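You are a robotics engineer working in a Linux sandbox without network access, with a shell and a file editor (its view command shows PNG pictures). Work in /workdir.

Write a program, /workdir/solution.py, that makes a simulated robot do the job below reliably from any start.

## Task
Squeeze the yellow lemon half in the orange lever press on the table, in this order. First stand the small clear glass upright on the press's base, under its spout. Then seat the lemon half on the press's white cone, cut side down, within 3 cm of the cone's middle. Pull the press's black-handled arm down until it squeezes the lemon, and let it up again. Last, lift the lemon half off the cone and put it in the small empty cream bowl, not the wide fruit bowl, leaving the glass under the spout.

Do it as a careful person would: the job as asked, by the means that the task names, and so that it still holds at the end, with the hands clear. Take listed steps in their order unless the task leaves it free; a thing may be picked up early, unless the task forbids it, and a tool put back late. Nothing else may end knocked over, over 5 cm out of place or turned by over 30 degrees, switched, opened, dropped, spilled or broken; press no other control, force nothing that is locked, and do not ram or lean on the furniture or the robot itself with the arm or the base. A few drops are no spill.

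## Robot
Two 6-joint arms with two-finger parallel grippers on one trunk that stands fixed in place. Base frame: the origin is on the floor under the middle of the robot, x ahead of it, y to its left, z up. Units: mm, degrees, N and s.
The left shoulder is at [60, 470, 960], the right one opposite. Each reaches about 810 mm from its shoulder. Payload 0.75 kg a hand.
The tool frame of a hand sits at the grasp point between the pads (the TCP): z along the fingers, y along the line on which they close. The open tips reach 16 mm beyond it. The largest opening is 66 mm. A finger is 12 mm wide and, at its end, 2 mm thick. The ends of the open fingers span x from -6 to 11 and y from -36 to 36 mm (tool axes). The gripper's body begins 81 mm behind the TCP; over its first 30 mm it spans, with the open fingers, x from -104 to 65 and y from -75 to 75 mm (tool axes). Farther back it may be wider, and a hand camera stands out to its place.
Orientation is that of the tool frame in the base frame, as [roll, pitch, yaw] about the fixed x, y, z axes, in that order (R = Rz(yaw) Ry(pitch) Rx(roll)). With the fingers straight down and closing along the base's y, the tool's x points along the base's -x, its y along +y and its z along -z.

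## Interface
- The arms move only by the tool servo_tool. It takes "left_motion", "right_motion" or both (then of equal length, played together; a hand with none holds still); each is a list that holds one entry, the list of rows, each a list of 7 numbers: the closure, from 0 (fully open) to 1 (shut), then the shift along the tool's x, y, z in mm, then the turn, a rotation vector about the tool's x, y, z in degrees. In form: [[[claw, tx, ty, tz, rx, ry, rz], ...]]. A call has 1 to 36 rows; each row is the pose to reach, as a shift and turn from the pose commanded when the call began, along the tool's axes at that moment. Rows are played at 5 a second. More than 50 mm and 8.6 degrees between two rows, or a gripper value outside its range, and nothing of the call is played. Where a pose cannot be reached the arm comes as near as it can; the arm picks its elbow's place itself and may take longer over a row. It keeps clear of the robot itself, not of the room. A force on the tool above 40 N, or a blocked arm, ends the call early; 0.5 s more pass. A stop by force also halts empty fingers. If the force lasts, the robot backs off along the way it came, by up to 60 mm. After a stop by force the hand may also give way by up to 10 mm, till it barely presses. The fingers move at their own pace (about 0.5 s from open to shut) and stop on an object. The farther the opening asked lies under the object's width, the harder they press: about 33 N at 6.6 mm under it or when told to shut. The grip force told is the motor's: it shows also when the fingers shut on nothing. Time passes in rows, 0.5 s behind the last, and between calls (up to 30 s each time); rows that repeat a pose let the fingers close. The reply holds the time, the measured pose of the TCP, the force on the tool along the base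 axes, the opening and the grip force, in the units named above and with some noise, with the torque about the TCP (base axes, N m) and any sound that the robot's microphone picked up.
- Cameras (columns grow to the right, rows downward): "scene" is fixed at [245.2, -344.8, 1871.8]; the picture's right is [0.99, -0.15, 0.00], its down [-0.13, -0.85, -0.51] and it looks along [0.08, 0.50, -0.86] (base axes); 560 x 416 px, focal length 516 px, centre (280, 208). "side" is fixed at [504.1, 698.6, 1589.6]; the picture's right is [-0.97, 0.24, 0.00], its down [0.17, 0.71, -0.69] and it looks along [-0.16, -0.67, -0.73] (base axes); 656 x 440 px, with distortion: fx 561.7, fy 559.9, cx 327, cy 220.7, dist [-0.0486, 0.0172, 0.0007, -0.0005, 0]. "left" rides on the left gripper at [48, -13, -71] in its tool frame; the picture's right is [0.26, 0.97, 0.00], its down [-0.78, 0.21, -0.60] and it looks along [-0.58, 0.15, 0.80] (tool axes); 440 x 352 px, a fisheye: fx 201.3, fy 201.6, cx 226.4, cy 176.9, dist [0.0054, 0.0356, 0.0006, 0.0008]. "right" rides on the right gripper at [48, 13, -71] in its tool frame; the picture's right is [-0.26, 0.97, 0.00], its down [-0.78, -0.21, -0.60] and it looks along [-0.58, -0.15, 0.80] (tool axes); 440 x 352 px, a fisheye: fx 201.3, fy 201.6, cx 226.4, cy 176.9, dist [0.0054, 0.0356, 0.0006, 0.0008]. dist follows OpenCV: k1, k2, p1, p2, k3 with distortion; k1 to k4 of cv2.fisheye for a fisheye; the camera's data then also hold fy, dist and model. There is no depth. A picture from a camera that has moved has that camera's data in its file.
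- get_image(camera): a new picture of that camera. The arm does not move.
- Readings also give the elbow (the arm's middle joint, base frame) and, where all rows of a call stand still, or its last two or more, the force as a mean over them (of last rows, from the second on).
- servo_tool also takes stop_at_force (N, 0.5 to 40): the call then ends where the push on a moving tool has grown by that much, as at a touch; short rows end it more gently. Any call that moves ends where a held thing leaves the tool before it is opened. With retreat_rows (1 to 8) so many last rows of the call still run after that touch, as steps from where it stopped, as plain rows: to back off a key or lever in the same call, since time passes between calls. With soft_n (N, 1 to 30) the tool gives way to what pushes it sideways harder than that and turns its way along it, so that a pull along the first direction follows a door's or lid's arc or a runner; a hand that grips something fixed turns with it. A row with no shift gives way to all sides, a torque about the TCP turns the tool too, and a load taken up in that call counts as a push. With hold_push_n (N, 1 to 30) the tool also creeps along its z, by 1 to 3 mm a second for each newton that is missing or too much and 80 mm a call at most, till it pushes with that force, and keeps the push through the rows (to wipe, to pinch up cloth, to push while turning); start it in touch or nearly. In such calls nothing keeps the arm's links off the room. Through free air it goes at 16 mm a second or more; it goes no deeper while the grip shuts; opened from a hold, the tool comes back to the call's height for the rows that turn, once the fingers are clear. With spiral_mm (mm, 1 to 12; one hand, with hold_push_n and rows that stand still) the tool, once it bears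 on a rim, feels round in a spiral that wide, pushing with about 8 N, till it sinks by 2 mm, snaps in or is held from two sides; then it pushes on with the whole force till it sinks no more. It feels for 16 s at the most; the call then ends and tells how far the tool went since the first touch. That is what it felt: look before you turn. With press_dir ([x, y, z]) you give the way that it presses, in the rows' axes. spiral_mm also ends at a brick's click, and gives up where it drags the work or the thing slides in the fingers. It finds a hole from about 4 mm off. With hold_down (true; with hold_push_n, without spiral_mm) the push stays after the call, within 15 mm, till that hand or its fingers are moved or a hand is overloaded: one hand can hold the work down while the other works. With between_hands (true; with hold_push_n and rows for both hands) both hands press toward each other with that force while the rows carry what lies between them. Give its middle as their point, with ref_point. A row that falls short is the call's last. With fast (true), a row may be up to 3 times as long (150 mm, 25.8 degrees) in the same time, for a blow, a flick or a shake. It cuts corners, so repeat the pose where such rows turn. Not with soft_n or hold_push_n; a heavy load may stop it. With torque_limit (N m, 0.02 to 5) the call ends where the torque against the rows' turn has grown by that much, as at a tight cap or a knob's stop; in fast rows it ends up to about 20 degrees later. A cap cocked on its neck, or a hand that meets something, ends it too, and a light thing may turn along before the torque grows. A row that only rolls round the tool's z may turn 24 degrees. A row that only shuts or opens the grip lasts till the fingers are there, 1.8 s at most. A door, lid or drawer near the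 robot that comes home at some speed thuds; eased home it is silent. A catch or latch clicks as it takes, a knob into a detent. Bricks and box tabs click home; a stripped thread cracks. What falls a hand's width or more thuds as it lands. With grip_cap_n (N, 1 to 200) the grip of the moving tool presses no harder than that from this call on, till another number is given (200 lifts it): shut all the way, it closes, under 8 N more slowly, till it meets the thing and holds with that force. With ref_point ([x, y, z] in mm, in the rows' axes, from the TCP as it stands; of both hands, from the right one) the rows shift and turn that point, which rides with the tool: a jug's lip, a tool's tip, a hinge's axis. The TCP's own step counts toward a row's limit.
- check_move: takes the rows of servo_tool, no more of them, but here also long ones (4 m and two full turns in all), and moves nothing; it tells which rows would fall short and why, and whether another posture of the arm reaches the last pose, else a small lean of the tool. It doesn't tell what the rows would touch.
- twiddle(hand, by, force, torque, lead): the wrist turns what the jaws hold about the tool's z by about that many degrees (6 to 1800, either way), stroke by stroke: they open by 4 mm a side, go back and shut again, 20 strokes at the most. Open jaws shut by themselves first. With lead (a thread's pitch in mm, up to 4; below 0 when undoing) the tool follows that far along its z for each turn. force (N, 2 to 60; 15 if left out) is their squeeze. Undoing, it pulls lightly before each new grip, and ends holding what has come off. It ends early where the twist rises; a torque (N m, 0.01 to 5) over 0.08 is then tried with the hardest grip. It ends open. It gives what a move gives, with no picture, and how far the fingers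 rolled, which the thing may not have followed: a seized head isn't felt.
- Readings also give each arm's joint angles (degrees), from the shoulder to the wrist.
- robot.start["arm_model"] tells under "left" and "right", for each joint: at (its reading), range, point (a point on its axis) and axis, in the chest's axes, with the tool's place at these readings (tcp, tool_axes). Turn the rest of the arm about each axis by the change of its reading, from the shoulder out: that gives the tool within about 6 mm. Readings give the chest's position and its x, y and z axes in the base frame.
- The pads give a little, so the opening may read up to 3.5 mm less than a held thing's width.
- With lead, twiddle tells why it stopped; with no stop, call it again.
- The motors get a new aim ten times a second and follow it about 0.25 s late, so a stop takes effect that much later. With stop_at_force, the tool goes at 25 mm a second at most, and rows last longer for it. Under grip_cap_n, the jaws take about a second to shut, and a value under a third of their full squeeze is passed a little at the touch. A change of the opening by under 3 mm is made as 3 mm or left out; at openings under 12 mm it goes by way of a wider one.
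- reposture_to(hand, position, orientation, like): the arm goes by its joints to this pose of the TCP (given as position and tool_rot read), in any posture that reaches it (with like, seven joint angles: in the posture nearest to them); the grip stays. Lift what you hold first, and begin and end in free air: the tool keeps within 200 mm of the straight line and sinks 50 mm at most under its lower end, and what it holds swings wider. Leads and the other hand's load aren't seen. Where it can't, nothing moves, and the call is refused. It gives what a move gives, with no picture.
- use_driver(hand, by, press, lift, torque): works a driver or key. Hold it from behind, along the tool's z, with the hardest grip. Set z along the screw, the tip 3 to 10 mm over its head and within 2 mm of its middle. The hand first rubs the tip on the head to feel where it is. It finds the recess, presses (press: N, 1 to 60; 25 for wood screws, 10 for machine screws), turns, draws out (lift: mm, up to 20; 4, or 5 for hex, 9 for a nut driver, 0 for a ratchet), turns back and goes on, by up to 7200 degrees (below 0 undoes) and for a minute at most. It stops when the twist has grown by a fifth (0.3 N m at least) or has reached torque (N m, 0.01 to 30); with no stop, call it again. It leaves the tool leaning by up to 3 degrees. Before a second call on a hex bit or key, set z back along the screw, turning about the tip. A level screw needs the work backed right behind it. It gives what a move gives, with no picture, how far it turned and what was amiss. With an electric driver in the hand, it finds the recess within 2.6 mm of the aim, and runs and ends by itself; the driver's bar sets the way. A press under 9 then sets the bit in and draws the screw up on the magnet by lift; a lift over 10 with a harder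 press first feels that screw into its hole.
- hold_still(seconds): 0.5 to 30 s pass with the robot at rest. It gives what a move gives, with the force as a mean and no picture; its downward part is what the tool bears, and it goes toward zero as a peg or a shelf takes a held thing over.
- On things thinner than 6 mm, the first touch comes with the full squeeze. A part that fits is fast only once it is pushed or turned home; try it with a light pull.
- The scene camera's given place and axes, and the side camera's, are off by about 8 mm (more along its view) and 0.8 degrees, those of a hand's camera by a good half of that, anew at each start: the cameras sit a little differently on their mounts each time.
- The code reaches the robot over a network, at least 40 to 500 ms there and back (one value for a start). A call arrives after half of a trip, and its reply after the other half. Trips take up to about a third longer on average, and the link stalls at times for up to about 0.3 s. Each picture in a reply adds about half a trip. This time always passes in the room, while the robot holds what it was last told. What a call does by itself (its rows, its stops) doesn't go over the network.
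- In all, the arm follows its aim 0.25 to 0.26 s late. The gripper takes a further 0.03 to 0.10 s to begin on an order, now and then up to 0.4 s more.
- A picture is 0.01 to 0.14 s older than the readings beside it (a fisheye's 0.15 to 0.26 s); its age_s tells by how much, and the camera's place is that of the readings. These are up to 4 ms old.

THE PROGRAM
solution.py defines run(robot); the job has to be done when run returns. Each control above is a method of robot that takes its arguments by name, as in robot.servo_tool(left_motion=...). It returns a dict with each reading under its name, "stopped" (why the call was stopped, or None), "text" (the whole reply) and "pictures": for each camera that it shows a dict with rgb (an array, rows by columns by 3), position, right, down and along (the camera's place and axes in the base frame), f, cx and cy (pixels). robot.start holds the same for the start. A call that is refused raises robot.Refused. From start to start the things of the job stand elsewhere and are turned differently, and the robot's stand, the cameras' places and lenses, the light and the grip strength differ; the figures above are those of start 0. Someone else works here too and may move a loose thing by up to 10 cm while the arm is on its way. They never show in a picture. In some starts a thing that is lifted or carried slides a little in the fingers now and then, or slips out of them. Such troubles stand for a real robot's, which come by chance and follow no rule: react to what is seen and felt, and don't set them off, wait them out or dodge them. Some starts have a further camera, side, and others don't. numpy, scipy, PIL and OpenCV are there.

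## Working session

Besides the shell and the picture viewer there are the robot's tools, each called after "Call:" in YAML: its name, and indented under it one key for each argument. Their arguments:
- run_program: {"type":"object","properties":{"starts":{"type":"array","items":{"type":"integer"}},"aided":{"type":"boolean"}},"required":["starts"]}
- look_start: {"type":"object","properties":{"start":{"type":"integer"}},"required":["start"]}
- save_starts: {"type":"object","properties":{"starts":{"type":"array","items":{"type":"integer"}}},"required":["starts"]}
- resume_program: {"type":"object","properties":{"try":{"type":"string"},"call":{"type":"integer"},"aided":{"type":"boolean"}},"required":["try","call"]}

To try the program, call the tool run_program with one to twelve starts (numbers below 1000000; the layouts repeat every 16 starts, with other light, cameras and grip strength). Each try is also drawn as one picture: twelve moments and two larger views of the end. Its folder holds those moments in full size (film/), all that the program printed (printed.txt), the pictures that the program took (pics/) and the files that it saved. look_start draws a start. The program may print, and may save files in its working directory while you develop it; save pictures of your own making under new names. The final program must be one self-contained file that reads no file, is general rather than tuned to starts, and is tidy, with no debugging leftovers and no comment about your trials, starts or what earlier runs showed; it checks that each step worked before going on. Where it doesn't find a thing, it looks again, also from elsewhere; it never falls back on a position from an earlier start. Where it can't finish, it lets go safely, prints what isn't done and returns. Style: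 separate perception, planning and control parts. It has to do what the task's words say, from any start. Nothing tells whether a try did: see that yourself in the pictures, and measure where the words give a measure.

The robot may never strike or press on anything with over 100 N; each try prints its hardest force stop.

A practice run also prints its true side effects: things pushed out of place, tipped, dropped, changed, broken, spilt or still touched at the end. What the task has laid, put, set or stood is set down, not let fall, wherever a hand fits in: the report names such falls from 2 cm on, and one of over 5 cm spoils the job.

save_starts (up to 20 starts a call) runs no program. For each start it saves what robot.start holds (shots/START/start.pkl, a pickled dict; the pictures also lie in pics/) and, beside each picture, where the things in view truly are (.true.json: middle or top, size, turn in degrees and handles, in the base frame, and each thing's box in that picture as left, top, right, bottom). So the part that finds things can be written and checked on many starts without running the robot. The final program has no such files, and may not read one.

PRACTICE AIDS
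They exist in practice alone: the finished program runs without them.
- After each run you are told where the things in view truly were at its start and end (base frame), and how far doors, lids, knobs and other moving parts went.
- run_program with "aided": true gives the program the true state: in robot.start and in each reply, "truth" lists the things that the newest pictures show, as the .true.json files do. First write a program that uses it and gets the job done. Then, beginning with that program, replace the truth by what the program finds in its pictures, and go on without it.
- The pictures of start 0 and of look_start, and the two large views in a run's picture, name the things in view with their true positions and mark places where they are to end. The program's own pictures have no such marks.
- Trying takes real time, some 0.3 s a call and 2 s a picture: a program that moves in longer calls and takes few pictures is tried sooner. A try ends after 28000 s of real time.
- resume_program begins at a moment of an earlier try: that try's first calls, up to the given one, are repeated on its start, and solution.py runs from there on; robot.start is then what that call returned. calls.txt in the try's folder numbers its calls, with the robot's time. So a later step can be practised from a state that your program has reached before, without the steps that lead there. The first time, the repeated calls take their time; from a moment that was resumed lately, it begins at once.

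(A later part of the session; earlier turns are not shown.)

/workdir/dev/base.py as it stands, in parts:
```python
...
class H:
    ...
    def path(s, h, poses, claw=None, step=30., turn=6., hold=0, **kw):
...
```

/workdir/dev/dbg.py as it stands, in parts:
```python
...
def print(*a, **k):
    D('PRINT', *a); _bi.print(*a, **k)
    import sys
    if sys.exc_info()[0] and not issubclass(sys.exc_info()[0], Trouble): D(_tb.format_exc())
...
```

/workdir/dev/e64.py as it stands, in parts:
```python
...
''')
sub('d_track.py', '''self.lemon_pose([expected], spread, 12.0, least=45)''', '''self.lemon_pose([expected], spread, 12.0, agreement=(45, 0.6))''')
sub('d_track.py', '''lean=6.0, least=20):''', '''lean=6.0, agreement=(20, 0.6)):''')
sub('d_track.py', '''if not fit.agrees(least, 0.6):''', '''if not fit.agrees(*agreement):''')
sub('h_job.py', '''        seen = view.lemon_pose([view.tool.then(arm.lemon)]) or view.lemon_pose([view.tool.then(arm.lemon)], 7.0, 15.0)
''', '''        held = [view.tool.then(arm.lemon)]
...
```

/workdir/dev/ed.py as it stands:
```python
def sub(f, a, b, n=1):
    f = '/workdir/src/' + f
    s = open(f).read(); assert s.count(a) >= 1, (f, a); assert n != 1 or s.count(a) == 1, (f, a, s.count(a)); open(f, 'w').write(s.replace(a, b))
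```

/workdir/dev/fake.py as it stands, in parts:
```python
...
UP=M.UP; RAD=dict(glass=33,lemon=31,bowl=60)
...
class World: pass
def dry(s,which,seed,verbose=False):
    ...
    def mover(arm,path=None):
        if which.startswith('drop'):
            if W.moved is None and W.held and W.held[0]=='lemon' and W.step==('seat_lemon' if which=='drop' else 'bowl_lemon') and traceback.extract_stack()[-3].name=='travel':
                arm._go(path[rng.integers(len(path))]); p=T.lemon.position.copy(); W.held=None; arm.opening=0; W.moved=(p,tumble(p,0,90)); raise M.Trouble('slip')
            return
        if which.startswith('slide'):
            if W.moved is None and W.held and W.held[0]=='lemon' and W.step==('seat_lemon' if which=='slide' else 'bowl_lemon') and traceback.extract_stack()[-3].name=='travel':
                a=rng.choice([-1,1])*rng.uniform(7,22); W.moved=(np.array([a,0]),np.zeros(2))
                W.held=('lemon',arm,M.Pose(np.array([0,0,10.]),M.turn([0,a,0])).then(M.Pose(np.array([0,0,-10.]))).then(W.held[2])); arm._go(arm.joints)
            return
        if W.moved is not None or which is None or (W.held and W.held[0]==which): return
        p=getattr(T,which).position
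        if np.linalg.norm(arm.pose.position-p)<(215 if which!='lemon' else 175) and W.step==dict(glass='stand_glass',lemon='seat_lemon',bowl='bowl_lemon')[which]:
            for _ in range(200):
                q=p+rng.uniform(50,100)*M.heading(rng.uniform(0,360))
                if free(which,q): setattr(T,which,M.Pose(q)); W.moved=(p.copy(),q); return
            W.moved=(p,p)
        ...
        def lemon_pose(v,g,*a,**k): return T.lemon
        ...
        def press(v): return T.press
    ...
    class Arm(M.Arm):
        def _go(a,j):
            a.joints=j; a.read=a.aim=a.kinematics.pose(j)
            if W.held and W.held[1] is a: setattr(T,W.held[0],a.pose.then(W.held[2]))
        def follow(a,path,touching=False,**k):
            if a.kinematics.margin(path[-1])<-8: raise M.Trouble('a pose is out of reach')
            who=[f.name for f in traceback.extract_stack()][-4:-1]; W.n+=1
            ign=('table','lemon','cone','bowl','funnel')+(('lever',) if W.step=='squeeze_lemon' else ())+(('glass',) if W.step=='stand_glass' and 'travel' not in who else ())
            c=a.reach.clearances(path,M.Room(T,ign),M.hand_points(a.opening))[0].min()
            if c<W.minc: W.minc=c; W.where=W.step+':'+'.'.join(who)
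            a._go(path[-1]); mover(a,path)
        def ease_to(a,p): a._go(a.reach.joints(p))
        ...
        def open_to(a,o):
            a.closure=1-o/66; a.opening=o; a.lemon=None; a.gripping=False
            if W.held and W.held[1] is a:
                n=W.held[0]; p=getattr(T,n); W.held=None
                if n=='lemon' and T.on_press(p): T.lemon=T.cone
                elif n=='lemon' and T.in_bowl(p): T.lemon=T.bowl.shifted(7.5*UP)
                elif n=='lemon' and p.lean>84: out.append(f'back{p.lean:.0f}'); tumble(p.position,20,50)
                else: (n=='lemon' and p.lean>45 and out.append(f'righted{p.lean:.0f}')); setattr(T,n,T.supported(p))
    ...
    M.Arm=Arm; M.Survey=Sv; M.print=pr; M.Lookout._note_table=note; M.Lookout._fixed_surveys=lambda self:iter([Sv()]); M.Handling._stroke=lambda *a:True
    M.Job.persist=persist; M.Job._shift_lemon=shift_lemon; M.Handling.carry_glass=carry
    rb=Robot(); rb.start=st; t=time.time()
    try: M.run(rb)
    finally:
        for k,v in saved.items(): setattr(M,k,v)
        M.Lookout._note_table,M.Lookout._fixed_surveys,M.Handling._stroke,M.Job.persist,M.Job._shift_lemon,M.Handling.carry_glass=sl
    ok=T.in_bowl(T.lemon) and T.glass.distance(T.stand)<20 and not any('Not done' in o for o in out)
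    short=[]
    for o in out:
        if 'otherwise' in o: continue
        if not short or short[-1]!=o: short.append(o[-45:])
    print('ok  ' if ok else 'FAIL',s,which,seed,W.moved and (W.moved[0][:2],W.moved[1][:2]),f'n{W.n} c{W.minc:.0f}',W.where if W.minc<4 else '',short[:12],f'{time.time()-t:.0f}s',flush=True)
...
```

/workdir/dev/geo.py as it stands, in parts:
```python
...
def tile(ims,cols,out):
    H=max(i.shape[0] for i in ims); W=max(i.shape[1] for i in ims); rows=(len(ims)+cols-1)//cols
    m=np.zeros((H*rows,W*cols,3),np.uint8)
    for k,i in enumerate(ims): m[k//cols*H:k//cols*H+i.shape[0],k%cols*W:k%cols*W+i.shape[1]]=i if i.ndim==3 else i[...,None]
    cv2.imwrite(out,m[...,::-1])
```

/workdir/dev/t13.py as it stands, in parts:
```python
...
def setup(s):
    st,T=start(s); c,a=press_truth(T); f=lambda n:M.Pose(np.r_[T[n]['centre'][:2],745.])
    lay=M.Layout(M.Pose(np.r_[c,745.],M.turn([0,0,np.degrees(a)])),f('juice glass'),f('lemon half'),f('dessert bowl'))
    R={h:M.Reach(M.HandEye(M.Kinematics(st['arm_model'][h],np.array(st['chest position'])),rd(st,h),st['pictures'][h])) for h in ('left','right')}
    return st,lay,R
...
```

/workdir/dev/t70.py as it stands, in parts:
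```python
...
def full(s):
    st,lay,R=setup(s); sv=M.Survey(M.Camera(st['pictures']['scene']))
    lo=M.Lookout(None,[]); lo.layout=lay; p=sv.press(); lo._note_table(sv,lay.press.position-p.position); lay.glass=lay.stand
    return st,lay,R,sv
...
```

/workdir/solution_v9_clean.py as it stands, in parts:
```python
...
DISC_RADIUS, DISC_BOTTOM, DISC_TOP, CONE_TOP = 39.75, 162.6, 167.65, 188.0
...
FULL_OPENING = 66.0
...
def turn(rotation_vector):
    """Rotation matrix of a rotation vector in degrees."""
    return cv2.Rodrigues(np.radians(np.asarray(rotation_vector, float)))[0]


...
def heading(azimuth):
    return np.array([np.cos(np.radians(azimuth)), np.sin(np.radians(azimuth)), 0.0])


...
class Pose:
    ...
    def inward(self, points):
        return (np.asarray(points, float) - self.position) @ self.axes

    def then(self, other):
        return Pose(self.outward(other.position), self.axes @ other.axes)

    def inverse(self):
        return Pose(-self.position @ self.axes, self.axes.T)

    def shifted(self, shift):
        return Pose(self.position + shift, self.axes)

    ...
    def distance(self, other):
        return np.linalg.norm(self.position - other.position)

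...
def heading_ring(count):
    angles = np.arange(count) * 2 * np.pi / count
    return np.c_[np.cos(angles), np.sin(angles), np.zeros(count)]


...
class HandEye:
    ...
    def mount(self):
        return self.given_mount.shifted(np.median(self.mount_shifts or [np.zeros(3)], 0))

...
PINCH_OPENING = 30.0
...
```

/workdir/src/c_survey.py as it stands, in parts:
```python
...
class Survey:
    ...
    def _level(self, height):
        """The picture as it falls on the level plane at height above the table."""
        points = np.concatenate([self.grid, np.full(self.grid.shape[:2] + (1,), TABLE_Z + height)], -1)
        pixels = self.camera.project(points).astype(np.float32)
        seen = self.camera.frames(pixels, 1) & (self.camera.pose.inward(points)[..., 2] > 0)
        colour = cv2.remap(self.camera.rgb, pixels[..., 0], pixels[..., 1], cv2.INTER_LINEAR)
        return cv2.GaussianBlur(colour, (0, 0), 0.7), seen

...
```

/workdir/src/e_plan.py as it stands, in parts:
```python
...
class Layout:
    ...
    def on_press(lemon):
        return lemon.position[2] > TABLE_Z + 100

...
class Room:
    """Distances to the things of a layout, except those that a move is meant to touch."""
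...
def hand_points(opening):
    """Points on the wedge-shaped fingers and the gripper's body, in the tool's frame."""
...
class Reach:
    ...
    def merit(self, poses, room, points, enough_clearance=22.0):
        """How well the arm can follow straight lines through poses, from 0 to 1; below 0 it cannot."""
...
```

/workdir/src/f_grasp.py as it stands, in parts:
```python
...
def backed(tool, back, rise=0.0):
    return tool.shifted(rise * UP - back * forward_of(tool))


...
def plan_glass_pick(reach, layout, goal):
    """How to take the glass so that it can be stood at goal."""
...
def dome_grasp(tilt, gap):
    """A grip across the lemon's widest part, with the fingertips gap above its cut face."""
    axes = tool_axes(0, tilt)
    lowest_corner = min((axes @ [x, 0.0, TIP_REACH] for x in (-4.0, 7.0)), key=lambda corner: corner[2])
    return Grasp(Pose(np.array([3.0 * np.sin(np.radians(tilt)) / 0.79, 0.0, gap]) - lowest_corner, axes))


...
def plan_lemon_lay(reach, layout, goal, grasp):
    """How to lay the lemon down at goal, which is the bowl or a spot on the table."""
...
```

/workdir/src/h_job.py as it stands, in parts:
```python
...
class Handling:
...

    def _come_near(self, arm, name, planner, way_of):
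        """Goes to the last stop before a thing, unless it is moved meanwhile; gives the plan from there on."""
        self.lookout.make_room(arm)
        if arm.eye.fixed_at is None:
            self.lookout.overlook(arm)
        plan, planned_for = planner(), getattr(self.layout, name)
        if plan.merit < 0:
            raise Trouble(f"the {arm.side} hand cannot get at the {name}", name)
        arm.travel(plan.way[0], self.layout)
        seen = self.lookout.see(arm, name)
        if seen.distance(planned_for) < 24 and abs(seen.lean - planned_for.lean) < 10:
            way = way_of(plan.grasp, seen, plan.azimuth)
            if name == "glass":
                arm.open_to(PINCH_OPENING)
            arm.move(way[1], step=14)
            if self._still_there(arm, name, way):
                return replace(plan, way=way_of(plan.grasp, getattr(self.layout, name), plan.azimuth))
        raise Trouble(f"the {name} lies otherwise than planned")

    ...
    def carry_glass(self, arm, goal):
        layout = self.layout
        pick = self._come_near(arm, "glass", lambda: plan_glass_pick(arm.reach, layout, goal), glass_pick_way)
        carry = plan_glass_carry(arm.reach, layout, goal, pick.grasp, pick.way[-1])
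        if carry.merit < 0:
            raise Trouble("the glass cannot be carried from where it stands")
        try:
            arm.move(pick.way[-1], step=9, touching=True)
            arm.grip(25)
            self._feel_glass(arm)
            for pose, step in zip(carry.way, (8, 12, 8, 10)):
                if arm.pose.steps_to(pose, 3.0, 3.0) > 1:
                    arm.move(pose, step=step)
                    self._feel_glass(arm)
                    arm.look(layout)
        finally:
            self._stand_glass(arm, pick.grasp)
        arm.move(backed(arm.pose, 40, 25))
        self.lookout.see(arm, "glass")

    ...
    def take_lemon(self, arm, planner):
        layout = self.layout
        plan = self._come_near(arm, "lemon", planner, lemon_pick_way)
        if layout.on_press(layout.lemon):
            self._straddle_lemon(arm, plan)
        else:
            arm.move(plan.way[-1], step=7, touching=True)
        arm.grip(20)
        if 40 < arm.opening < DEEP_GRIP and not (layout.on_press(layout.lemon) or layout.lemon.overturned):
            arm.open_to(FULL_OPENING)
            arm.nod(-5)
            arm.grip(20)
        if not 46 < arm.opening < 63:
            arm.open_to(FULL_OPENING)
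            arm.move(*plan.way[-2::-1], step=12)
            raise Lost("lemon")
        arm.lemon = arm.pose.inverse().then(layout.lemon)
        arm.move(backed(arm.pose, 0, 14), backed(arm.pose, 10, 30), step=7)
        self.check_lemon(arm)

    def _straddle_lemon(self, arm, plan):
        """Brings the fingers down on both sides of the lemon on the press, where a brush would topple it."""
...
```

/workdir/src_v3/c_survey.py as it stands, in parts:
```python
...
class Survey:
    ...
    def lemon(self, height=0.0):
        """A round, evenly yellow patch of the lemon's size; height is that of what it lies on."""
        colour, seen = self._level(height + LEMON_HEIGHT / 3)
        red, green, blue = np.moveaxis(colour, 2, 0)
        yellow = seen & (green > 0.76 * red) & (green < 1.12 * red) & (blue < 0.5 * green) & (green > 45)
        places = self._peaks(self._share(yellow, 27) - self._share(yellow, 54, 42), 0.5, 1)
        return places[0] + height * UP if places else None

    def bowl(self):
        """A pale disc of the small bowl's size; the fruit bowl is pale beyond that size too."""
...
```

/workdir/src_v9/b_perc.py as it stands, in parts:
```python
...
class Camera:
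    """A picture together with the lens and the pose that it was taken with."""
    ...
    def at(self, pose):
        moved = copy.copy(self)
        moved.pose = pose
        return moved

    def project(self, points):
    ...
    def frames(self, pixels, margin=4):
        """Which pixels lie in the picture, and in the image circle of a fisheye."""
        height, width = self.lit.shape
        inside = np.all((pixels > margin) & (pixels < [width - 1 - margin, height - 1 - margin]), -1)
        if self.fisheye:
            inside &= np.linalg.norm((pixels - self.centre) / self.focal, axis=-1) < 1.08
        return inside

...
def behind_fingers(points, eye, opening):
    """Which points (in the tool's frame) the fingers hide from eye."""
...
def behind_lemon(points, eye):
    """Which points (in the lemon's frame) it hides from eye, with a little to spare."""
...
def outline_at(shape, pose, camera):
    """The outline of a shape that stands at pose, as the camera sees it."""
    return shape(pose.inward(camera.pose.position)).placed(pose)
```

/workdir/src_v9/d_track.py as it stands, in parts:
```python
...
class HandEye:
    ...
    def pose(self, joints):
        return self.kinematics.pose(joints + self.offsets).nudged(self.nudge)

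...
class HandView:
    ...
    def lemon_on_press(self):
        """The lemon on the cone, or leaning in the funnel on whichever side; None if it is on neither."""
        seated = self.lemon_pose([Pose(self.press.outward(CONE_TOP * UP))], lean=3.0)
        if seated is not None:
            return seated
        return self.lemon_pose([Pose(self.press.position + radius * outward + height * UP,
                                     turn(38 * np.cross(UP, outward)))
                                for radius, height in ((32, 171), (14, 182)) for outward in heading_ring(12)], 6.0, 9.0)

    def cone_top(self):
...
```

```bash
sleep 240; cat /tmp/f1.txt /tmp/f2.txt | sed 's/array//g; s/_lemon//g' | cut -c1-200
```

```text
ok   0 drop 100 (([359., -49.]), ([363., -50.])) n50 c7  ['carry-l', 'shift', 'seat: slip', 'shift', 'righted74'] 48s
ok   1 drop 101 (([291.,   9.]), ([298., -23.])) n58 c8  ['carry-l', 'seat: slip', 'shift', 'righted74', 'shift'] 39s
ok   2 drop 102 (([399., 117.]), ([388.,  93.])) n47 c8  ['carry-l', 'seat: slip', 'shift', 'righted68'] 26s
ok   3 drop 103 (([356., 112.]), ([338.,  54.])) n47 c8  ['carry-l', 'seat: slip', 'shift', 'righted80'] 31s
ok   4 drop 104 (([420.,  74.]), ([439., -23.])) n67 c7  ['carry-l', 'seat: slip', 'shift', 'back86', 'shift', 'righted80', 'shift'] 77s
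ok   5 drop 105 (([357., -91.]), ([431., -40.])) n47 c7  ['carry-l', 'seat: slip', 'shift', 'righted80'] 24s
ok   6 drop 106 (([392., -18.]), ([456., -75.])) n51 c8  ['carry-r', 'seat: slip', 'shift', 'righted62'] 31s
ok   7 drop 107 (([283.,  86.]), ([277.,  89.])) n56 c-2 seat:_shift.take.move ['carry-l', 'shift', 'seat: slip', 'shift', 'back98', 'shift', 'righted80'] 76s
ok   8 drop 108 (([332., -29.]), ([374.,   9.])) n47 c8  ['carry-l', 'seat: slip', 'shift', 'righted68'] 38s
ok   9 drop 109 (([344.,  49.]), ([344., -27.])) n50 c5  ['carry-l', 'seat: slip', 'shift', 'righted80'] 39s
ok   10 drop 110 (([427., 136.]), ([386., 130.])) n47 c7  ['carry-l', 'seat: slip', 'shift', 'righted68'] 36s
ok   11 drop 111 (([378.,  13.]), ([384., -46.])) n56 c8  ['carry-l-stop', 'carry-l', 'seat: slip', 'shift', 'righted68'] 57s
ok   12 drop 112 (([349., -11.]), ([372., -83.])) n47 c8  ['carry-l', 'seat: slip', 'shift', 'righted68'] 44s
ok   13 drop 113 (([284.,  53.]), ([292.,  63.])) n50 c8  ['carry-l', 'seat: slip', 'shift', 'righted68'] 31s
ok   14 drop 114 (([317., 166.]), ([305., 172.])) n50 c8  ['carry-l', 'seat: slip', 'shift', 'righted74'] 34s
ok   15 drop 115 (([343., 126.]), ([291., 111.])) n56 c7  ['carry-l', 'seat: slip', 'shift', 'back86', 'shift', 'righted74'] 80s
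ok   0 drop 200 (([300., -49.]), ([359., -38.])) n47 c7  ['carry-l', 'shift', 'seat: slip', 'shift', 'righted74'] 44s
ok   1 drop 201 (([291.,   9.]), ([318.,  47.])) n58 c8  ['carry-l', 'seat: slip', 'shift', 'righted74', 'shift'] 58s
ok   2 drop 202 (([329.,  63.]), ([345.,  26.])) n58 c8  ['carry-l', 'seat: slip', 'shift', 'righted80', 'shift'] 51s
ok   3 drop 203 (([280.,  54.]), ([306.,  71.])) n56 c6  ['carry-l', 'seat: slip', 'shift', 'back86', 'shift', 'righted68'] 48s
ok   4 drop 204 (([432.,  88.]), ([406.,   0.])) n57 c7  ['carry-l', 'seat: slip', 'shift', 'righted80', 'shift'] 62s
ok   5 drop 205 (([420.,   8.]), ([429., -11.])) n49 c7  ['carry-l', 'seat: slip', 'shift', 'righted62'] 33s
ok   6 drop 206 (([392., -18.]), ([338., -75.])) n61 c6  ['carry-r', 'seat: slip', 'shift', 'back110', 'shift', 'righted68'] 42s
ok   7 drop 207 (([283.,  86.]), ([316.,  56.])) n50 c8  ['carry-l', 'shift', 'seat: slip', 'shift', 'righted68'] 53s
ok   8 drop 208 (([466., 163.]), ([452.,  41.])) n66 c8  ['carry-l', 'seat: slip', 'shift', 'back98', 'shift', 'righted74', 'shift'] 65s
ok   9 drop 209 (([396.,  80.]), ([329.,  97.])) n50 c7  ['carry-l', 'seat: slip', 'shift', 'righted74'] 45s
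ok   10 drop 210 (([331.,  53.]), ([386.,  58.])) n50 c7  ['carry-l', 'seat: slip', 'shift', 'righted62'] 39s
ok   11 drop 211 (([398., -18.]), ([480., -57.])) n67 c8  ['carry-l-stop', 'carry-l', 'seat: slip', 'shift', 'righted80', 'shift'] 73s
ok   12 drop 212 (([358., -24.]), ([332., -21.])) n58 c8  ['carry-l', 'seat: slip', 'shift', 'righted80', 'shift'] 55s
ok   0 drop2 100 (([325., 181.]), ([254., 238.])) n46 c7  ['carry-l', 'shift', 'bowl: slip'] 41s
ok   1 drop2 101 (([469., 191.]), ([471., 271.])) n38 c8  ['carry-l', 'bowl: slip'] 29s
ok   2 drop2 102 (([527., 190.]), ([588., 257.])) n38 c8  ['carry-l', 'bowl: slip'] 32s
ok   3 drop2 103 (([450., 190.]), ([470., 247.])) n38 c8  ['carry-l', 'bowl: slip'] 36s
ok   4 drop2 104 (([360., 186.]), ([428., 217.])) n38 c7  ['carry-l', 'bowl: slip'] 28s
ok   5 drop2 105 (([463., 153.]), ([586., 211.])) n38 c7  ['carry-l', 'bowl: slip'] 20s
ok   6 drop2 106 (([349., 154.]), ([312., 150.])) n41 c8  ['carry-r', 'bowl: slip'] 21s
ok   7 drop2 107 (([455., 215.]), ([464., 324.])) n46 c8  ['carry-l', 'shift', 'bowl: slip'] 45s
ok   8 drop2 108 (([513., 167.]), ([554., 271.])) n38 c8  ['carry-l', 'bowl: slip'] 23s
ok   9 drop2 109 (([406., 176.]), ([403., 214.])) n38 c7  ['carry-l', 'bowl: slip'] 33s
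ok   10 drop2 110 (([441., 242.]), ([400., 236.])) n38 c7  ['carry-l', 'bowl: slip'] 38s
ok   11 drop2 111 (([419., 170.]), ([366., 226.])) n47 c8  ['carry-l-stop', 'carry-l', 'bowl: slip'] 62s
ok   12 drop2 112 (([501., 122.]), ([456., 213.])) n38 c8  ['carry-l', 'bowl: slip'] 43s
FAIL 13 drop2 113 (([449., 208.]), ([520., 257.])) n63 c8  ['carry-l', 'bowl: slip', 'shift', ': the left hand cannot get at the lemon', 'shift', ': the left hand cannot get at the lemon', 'shift', ':
ok   14 drop2 114 (([564., 259.]), ([590., 370.])) n38 c8  ['carry-l', 'bowl: slip'] 34s
ok   15 drop2 115 (([380., 226.]), ([328., 211.])) n38 c7  ['carry-l', 'bowl: slip'] 29s
ok   0 drop2 200 (([462., 115.]), ([411.,  -9.])) n48 c6  ['carry-l', 'shift', 'bowl: slip', 'shift'] 34s
ok   1 drop2 201 (([481., 182.]), ([467., 258.])) n38 c8  ['carry-l', 'bowl: slip'] 29s
ok   2 drop2 202 (([567., 165.]), ([595., 267.])) n38 c8  ['carry-l', 'bowl: slip'] 28s
ok   3 drop2 203 (([496., 160.]), ([527., 235.])) n38 c8  ['carry-l', 'bowl: slip'] 27s
ok   4 drop2 204 (([329., 195.]), ([275., 146.])) n38 c7  ['carry-l', 'bowl: slip'] 33s
ok   5 drop2 205 (([402., 186.]), ([349., 203.])) n38 c7  ['carry-l', 'bowl: slip'] 32s
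ok   6 drop2 206 (([349., 154.]), ([294.,  98.])) n41 c8  ['carry-r', 'bowl: slip'] 23s
ok   7 drop2 207 (([455., 215.]), ([496., 325.])) n46 c8  ['carry-l', 'shift', 'bowl: slip'] 49s
ok   8 drop2 208 (([357., 246.]), ([300., 178.])) n38 c8  ['carry-l', 'bowl: slip'] 30s
ok   9 drop2 209 (([351., 197.]), ([331., 148.])) n38 c7  ['carry-l', 'bowl: slip'] 28s
ok   10 drop2 210 (([523., 197.]), ([567., 251.])) n38 c7  ['carry-l', 'bowl: slip'] 34s
FAIL 11 drop2 211 (([491., 134.]), ([555., 216.])) n72 c8  ['carry-l-stop', 'carry-l', 'bowl: slip', 'shift', ': the left hand cannot get at the lemon', 'shift', ': the left hand cannot get at the lem
ok   12 drop2 212 (([521., 107.]), ([541., 223.])) n38 c8  ['carry-l', 'bowl: slip'] 42s
ok   13 drop2 213 (([492., 181.]), ([546., 258.])) n38 c8  ['carry-l', 'bowl: slip'] 32s
ok   14 drop2 214 (([577., 254.]), ([530., 371.])) n38 c8  ['carry-l', 'bowl: slip'] 36s
ok   15 drop2 215 (([297., 244.]), ([296., 184.])) n38 c7  ['carry-l', 'bowl: slip'] 32s
```

```bash
cd /workdir/dev; pkill -f fake.py; cat > e2.py <<'EOF'
from ed import sub
sub('h_job.py', '''    def _come_near(self, arm, name, planner, way_of):
''', '''    def _come_near(self, arm, name, planner, way_of, opening=FULL_OPENING):
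''')
sub('h_job.py', '''        if seen.distance(planned_for) < 24 and abs(seen.lean - planned_for.lean) < 10:
            way = way_of(plan.grasp, seen, plan.azimuth)
            if name == "glass":
                arm.open_to(PINCH_OPENING)
''', '''        way, room = way_of(plan.grasp, seen, plan.azimuth), Room(self.layout, (name, "cone", "table"))
        before, now = (arm.reach.merit(poses, room, hand_points(opening)) for poses in (plan.way, way))
        if seen.distance(planned_for) < (24 if now > 0.75 * before else 5) and abs(seen.lean - planned_for.lean) < 10:
            if opening < FULL_OPENING:
                arm.open_to(opening)
''')
sub('h_job.py', '''        pick = self._come_near(arm, "glass", lambda: plan_glass_pick(arm.reach, layout, goal), glass_pick_way)
''', '''        pick = self._come_near(arm, "glass", lambda: plan_glass_pick(arm.reach, layout, goal), glass_pick_way,
                               PINCH_OPENING)
''')
sub('h_job.py', '''        if layout.on_press(layout.lemon):
            self._straddle_lemon(arm, plan)
''', '''        if layout.on_press(layout.lemon) and not layout.lemon.overturned:
            self._straddle_lemon(arm, plan)
''')
sub('d_track.py', '''        """The lemon on the cone, or leaning in the funnel on whichever side; None if it is on neither."""
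        seated = self.lemon_pose([Pose(self.press.outward(CONE_TOP * UP))], lean=3.0)
        if seated is not None:
            return seated
        return self.lemon_pose([Pose(self.press.position + radius * outward + height * UP,
                                     turn(38 * np.cross(UP, outward)))
                                for radius, height in ((32, 171), (14, 182)) for outward in heading_ring(12)], 6.0, 9.0)
''', '''        """The lemon on the cone, or leaning or overturned in the funnel on whichever side; None if it is on neither."""
        def around(radius, height, lean):
            return [Pose(self.press.position + radius * outward + height * UP, turn(lean * np.cross(UP, outward)))
                    for outward in heading_ring(12)]
        return (self.lemon_pose([Pose(self.press.outward(CONE_TOP * UP))], lean=3.0)
                or self.lemon_pose(around(32, 171, 38) + around(14, 182, 38), 6.0, 9.0)
                or self.lemon_pose(around(54, 200, 180), 8.0, 20.0, agreement=(35, 0.6)))
''')
EOF
python3 e2.py; rm e2.py; python3 lint.py
python3 - <<'EOF'
s=open('fake.py').read()
s=s.replace("            a._go(path[-1]); mover(a,path)","""            if W.held and W.held[0]=='lemon':
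                for q in path: W.track.append((W.step,a.reach.pose(q).then(W.held[2]).position))
            a._go(path[-1]); mover(a,path)""")
s=s.replace("W.n=0","W.n=0; W.track=[]").replace("if which.startswith('drop'):","if which=='none': return\n        if which.startswith('drop'):")
s=s.replace("    short=[]\n","    short=[]; pickle.dump((W.track,T.press.position,T.bowl.position,T.glass.position),open(f'/tmp/track{s}.pkl','wb'))\n")
open('fake.py','w').write(s)
EOF
cat > t73.py <<'EOF'
from t70 import *
ims=[]
for s in map(int,sys.argv[1:]):
    st,lay,R,sv=full(s); tr=pickle.load(open(f'/tmp/track{s}.pkl','rb'))[0]
    im=np.clip(sv._level(0)[0]*1.3,0,255).astype(np.uint8); im=cv2.resize(im,None,fx=1.5,fy=1.5)
    px=lambda p:(int((p[1]+650)/2),int((p[0]-150)/2))
    for step,p in tr: cv2.circle(im,px(p),int(1+(p[2]-745)/60),(0,255,0) if step=='seat_lemon' else (255,0,255),-1)
    ims.append(np.ascontiguousarray(im[:270,200:600][::-1,::-1]))
    print(s,[(k,sum(a==k for a,_ in tr),round(max(p[2] for a,p in tr if a==k)-745),round(min(p[0] for a,p in tr if a==k and p[2]>800))) for k in ('seat_lemon','bowl_lemon')])
tile(ims,4,'/workdir/v/m.png')
EOF
export OMP_NUM_THREADS=1; (python3 fake.py none "[1]" $(seq 0 7) > /tmp/f1.txt 2>&1 &) ; python3 fake.py none "[1]" $(seq 8 15) > /tmp/f2.txt 2>&1; while pgrep -f "fake.py none" >/dev/null; do sleep 2; done; cat /tmp/f1.txt /tmp/f2.txt | cut -c1-100; python3 t73.py $(seq 0 15)
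```

```text
unused ['_', 'run']
ok   0 none 100 None n38 c7  ['carry-l', 'shift'] 31s
ok   1 none 101 None n30 c8  ['carry-l'] 18s
ok   2 none 102 None n30 c8  ['carry-l'] 17s
ok   3 none 103 None n30 c8  ['carry-l'] 16s
ok   4 none 104 None n30 c7  ['carry-l'] 19s
ok   5 none 105 None n30 c7  ['carry-l'] 18s
ok   6 none 106 None n33 c8  ['carry-r'] 12s
ok   7 none 107 None n38 c8  ['carry-l', 'shift'] 35s
ok   8 none 108 None n30 c8  ['carry-l'] 22s
ok   9 none 109 None n30 c7  ['carry-l'] 16s
ok   10 none 110 None n30 c7  ['carry-l'] 25s
ok   11 none 111 None n39 c8  ['carry-l-stop', 'carry-l'] 44s
ok   12 none 112 None n30 c8  ['carry-l'] 31s
ok   13 none 113 None n30 c8  ['carry-l'] 13s
ok   14 none 114 None n30 c8  ['carry-l'] 18s
ok   15 none 115 None n30 c7  ['carry-l'] 21s
0 [('seat_lemon', 60, 228, 332), ('bowl_lemon', 35, 223, 324)]
1 [('seat_lemon', 42, 298, 288), ('bowl_lemon', 38, 221, 298)]
2 [('seat_lemon', 41, 378, 309), ('bowl_lemon', 40, 221, 326)]
3 [('seat_lemon', 44, 378, 271), ('bowl_lemon', 39, 221, 287)]
4 [('seat_lemon', 35, 298, 317), ('bowl_lemon', 39, 221, 234)]
5 [('seat_lemon', 32, 298, 308), ('bowl_lemon', 37, 223, 359)]
6 [('seat_lemon', 32, 298, 307), ('bowl_lemon', 40, 224, 290)]
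7 [('seat_lemon', 103, 378, 219), ('bowl_lemon', 38, 221, 256)]
8 [('seat_lemon', 44, 298, 299), ('bowl_lemon', 36, 223, 355)]
9 [('seat_lemon', 41, 298, 298), ('bowl_lemon', 40, 221, 237)]
10 [('seat_lemon', 42, 378, 321), ('bowl_lemon', 38, 223, 395)]
11 [('seat_lemon', 28, 228, 373), ('bowl_lemon', 34, 223, 392)]
12 [('seat_lemon', 32, 228, 330), ('bowl_lemon', 40, 221, 227)]
13 [('seat_lemon', 41, 298, 276), ('bowl_lemon', 36, 223, 351)]
14 [('seat_lemon', 44, 378, 312), ('bowl_lemon', 37, 221, 329)]
15 [('seat_lemon', 44, 378, 261), ('bowl_lemon', 38, 221, 269)]
```

View /workdir/v/m.png

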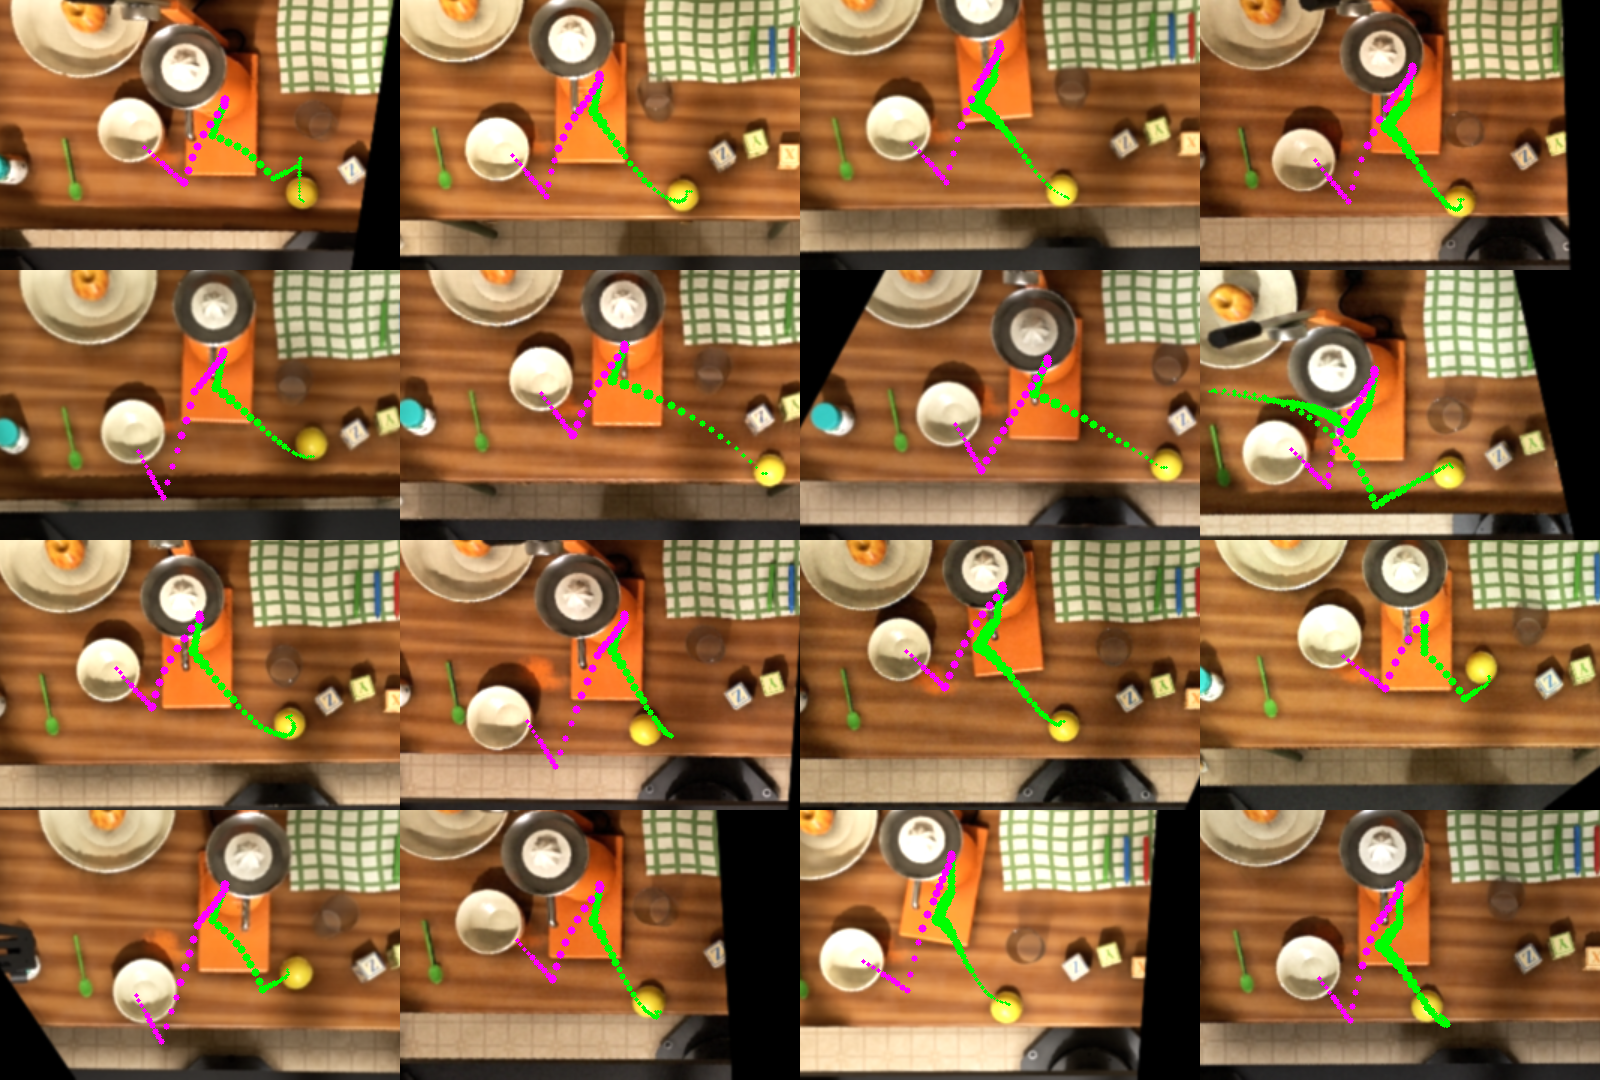

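```bash
cd /workdir/dev; sed -n 200,235p ../src/b_perc.py; cat > t74.py <<'EOF'
from t70 import *
import itertools
st,lay,R=setup(4); r=R['left']; cam0=M.Camera(st['pictures']['left']); mount=r.eye.mount
for gt in (28,40,52):
    g=M.dome_grasp(gt,-4); p=M.plan_lemon_lay(r,lay,lay.bowl,g); print('grasp',gt,'release',p.grasp.tilt,'az',p.azimuth)
    down=p.way[-1]; held=g.tool.inverse()
    for back,side,up in ((45,95,125),(0,0,65),(0,95,125),(-30,70,125),(-30,70,100),(-50,50,110),(-60,0,110),(-30,0,125),(0,60,110)):
        tool=M.backed(down,back,up).shifted(side*M.heading(p.azimuth-90)); cam=cam0.at(tool.then(mount)); o=[]
        for sh in [np.zeros(3)]+list(90*M.heading_ring(8)):
            out=M.outline_at(M.bowl_outline,lay.bowl.shifted(M.turn([0,0,p.azimuth])@sh),cam); pts=tool.inward(out.points)
            vis=out.shown&cam.frames(cam.project(out.points))&~M.behind_fingers(pts,mount.position,57)&~M.behind_lemon(held.inward(pts),held.inward(mount.position))
            o.append(int(vis.sum()))
        print('  ',back,side,up,o)
EOF
python3 t74.py
```

```text
    for sign in (-1, 1):
        mirror, gap = np.array([1.0, sign, 1.0]), np.array([0.0, opening / 2, 0.0])
        for start, end, count, outward in (([5.0, 0, 16], [-2.0, 0, 16], 5, [0, 0, 1]),
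                                           ([-4.0, 0, 13.6], [-6.2, 0, -8], 10, [-1, -1, 0]),
                                           ([7.5, 2.3, 12.9], [11.5, 19.5, -15], 12, [1, 1, 1])):
            edges.append(straight_edge((start + gap) * mirror, (end + gap) * mirror, count, outward * mirror, DARK))
    return Outline.join(edges)


def behind_fingers(points, eye, opening):
    """Which points (in the tool's frame) the fingers hide from eye."""
    length = np.linalg.norm(points - eye, axis=1)[:, None]
    steps = np.minimum(np.arange(20.0, 125.0, 3.0), length)
    x, y, z = np.moveaxis(eye + steps[..., None] * unit(points - eye)[:, None], -1, 0)
    back, out = TIP_REACH + 1.5 - z, np.abs(y) - opening / 2
    return np.any((back > 0) & (out > -1.5) & (out < np.minimum(3 + 0.62 * back, 40))
                  & (x > -6 - 0.15 * back) & (x < 9 + 0.2 * back), 1)


def behind_lemon(points, eye):
    """Which points (in the lemon's frame) it hides from eye, with a little to spare."""
    rays = unit(points - eye)
    along = (rays @ -eye)[:, None] + np.linspace(-36, 36, 19)
    spots = eye + np.minimum(along, np.linalg.norm(points - eye, axis=1)[:, None])[..., None] * rays[:, None]
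    size = np.array([LEMON_RADIUS, LEMON_RADIUS, LEMON_HEIGHT]) + 3
    return np.any((spots[..., 2] > -1) & (np.linalg.norm(spots / size, axis=-1) < 1), 1)


@dataclass
class Fit:
    values: np.ndarray          # the fitted unknowns
    covariance: np.ndarray
    shown: np.ndarray           # per sample: should be visible
    matched: np.ndarray         # per sample: lies on an edge of the picture
    score: float

grasp 28 release -1.5205191450257264e-15 az -36.362868584929245
   45 95 125 [16, 11, 10, 18, 38, 41, 30, 5, 0]
   0 0 65 [26, 21, 15, 22, 24, 22, 23, 21, 13]
   0 95 125 [29, 8, 14, 32, 30, 30, 27, 26, 0]
   -30 70 125 [34, 10, 19, 38, 22, 21, 25, 27, 14]
   -30 70 100 [35, 12, 18, 38, 17, 19, 24, 24, 13]
   -50 50 110 [30, 14, 22, 40, 15, 14, 18, 24, 22]
   -60 0 110 [23, 18, 26, 47, 19, 3, 10, 25, 28]
   -30 0 125 [29, 0, 19, 37, 28, 18, 20, 35, 21]
   0 60 110 [26, 5, 13, 26, 33, 27, 24, 27, 0]
grasp 40 release 5.0 az -36.362868584929245
   45 95 125 [16, 5, 8, 19, 38, 48, 33, 18, 0]
   0 0 65 [27, 17, 12, 22, 28, 22, 23, 21, 11]
   0 95 125 [34, 7, 15, 37, 25, 27, 33, 30, 8]
   -30 70 125 [40, 13, 20, 37, 21, 19, 23, 27, 22]
   -30 70 100 [38, 10, 18, 33, 16, 17, 23, 25, 19]
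   -50 50 110 [34, 20, 22, 30, 15, 12, 16, 30, 27]
   -60 0 110 [30, 22, 30, 36, 16, 0, 5, 24, 32]
   -30 0 125 [29, 13, 24, 41, 25, 15, 18, 33, 26]
   0 60 110 [31, 0, 13, 30, 29, 25, 29, 31, 9]
grasp 52 release 9.999999999999996 az -6.362868584929245
   45 95 125 [20, 2, 9, 21, 37, 48, 48, 25, 0]
   0 0 65 [28, 7, 10, 22, 28, 20, 22, 20, 11]
   0 95 125 [41, 9, 17, 36, 21, 24, 31, 37, 15]
   -30 70 125 [48, 14, 22, 38, 18, 16, 21, 35, 28]
   -30 70 100 [48, 11, 19, 29, 15, 15, 21, 35, 25]
   -50 50 110 [36, 23, 25, 27, 14, 10, 14, 28, 32]
   -60 0 110 [28, 27, 36, 32, 14, 0, 0, 22, 38]
   -30 0 125 [37, 21, 29, 48, 23, 13, 16, 31, 31]
   0 60 110 [35, 5, 14, 37, 25, 23, 28, 36, 14]
```

```bash
cd /workdir; ls; ls src dev | head -150; wc -l src/*.py
```

```text
__pycache__
dev
mk.sh
pics
runs
shots
solution.py
solution_v9_clean.py
src
src_v3
src_v4
src_v5
src_v6
src_v7
src_v8
src_v9
start0
tools_sum.py
v
dev:
004_start1.fr
004_start13.fr
004_start24.fr
base.py
bias.pkl
chg.py
dbg.py
e1.py
e3.py
e4.py
e5.py
e6.py
e60.py
e61.py
e62.py
e63.py
e64.py
e7.py
e8.py
e9.py
ease.py
ed.py
fake.py
fing0.py
fit0.pkl
fit0.py
geo.py
lint.py
load.py
mont.py
ov.py
p1.py
p2.py
p3.py
res.py
rl.py
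rv.py
sab.py
sh.sh
sol_all.txt
sv.py
t1.py
t10.py
t11.py
t12.py
t13.py
t14.py
t15.py
t16.py
t17.py
t18.py
t19.py
t2.py
t20.py
t21.py
t22.py
t23.py
t24.py
t25.py
t26.py
t27.py
t28.py
t29.py
t3.py
t30.py
t31.py
t32.py
t33.py
t34.py
t35.py
t36.py
t4.py
t40.py
t41.py
t42.py
t43.py
t44.py
t45.py
t46.py
t47.py
t48.py
t49.py
t5.py
t6.py
t60.py
t61.py
t62.py
t63.py
t7.py
t70.py
t71.py
t72.py
t73.py
t74.py
t8.py
t9.py
vp.py
vw.py
x1.py
x2.py
x20.py
x21.py
x3.py
x4.py
x5.py
x6.py
x7.py
xc.py

src:
a_head.py
b_perc.py
c_survey.py
d_track.py
e_plan.py
f_grasp.py
g_arm.py
h_job.py
   176 src/a_head.py
   345 src/b_perc.py
   153 src/c_survey.py
   187 src/d_track.py
   223 src/e_plan.py
   303 src/f_grasp.py
   161 src/g_arm.py
   606 src/h_job.py
  2154 total
```

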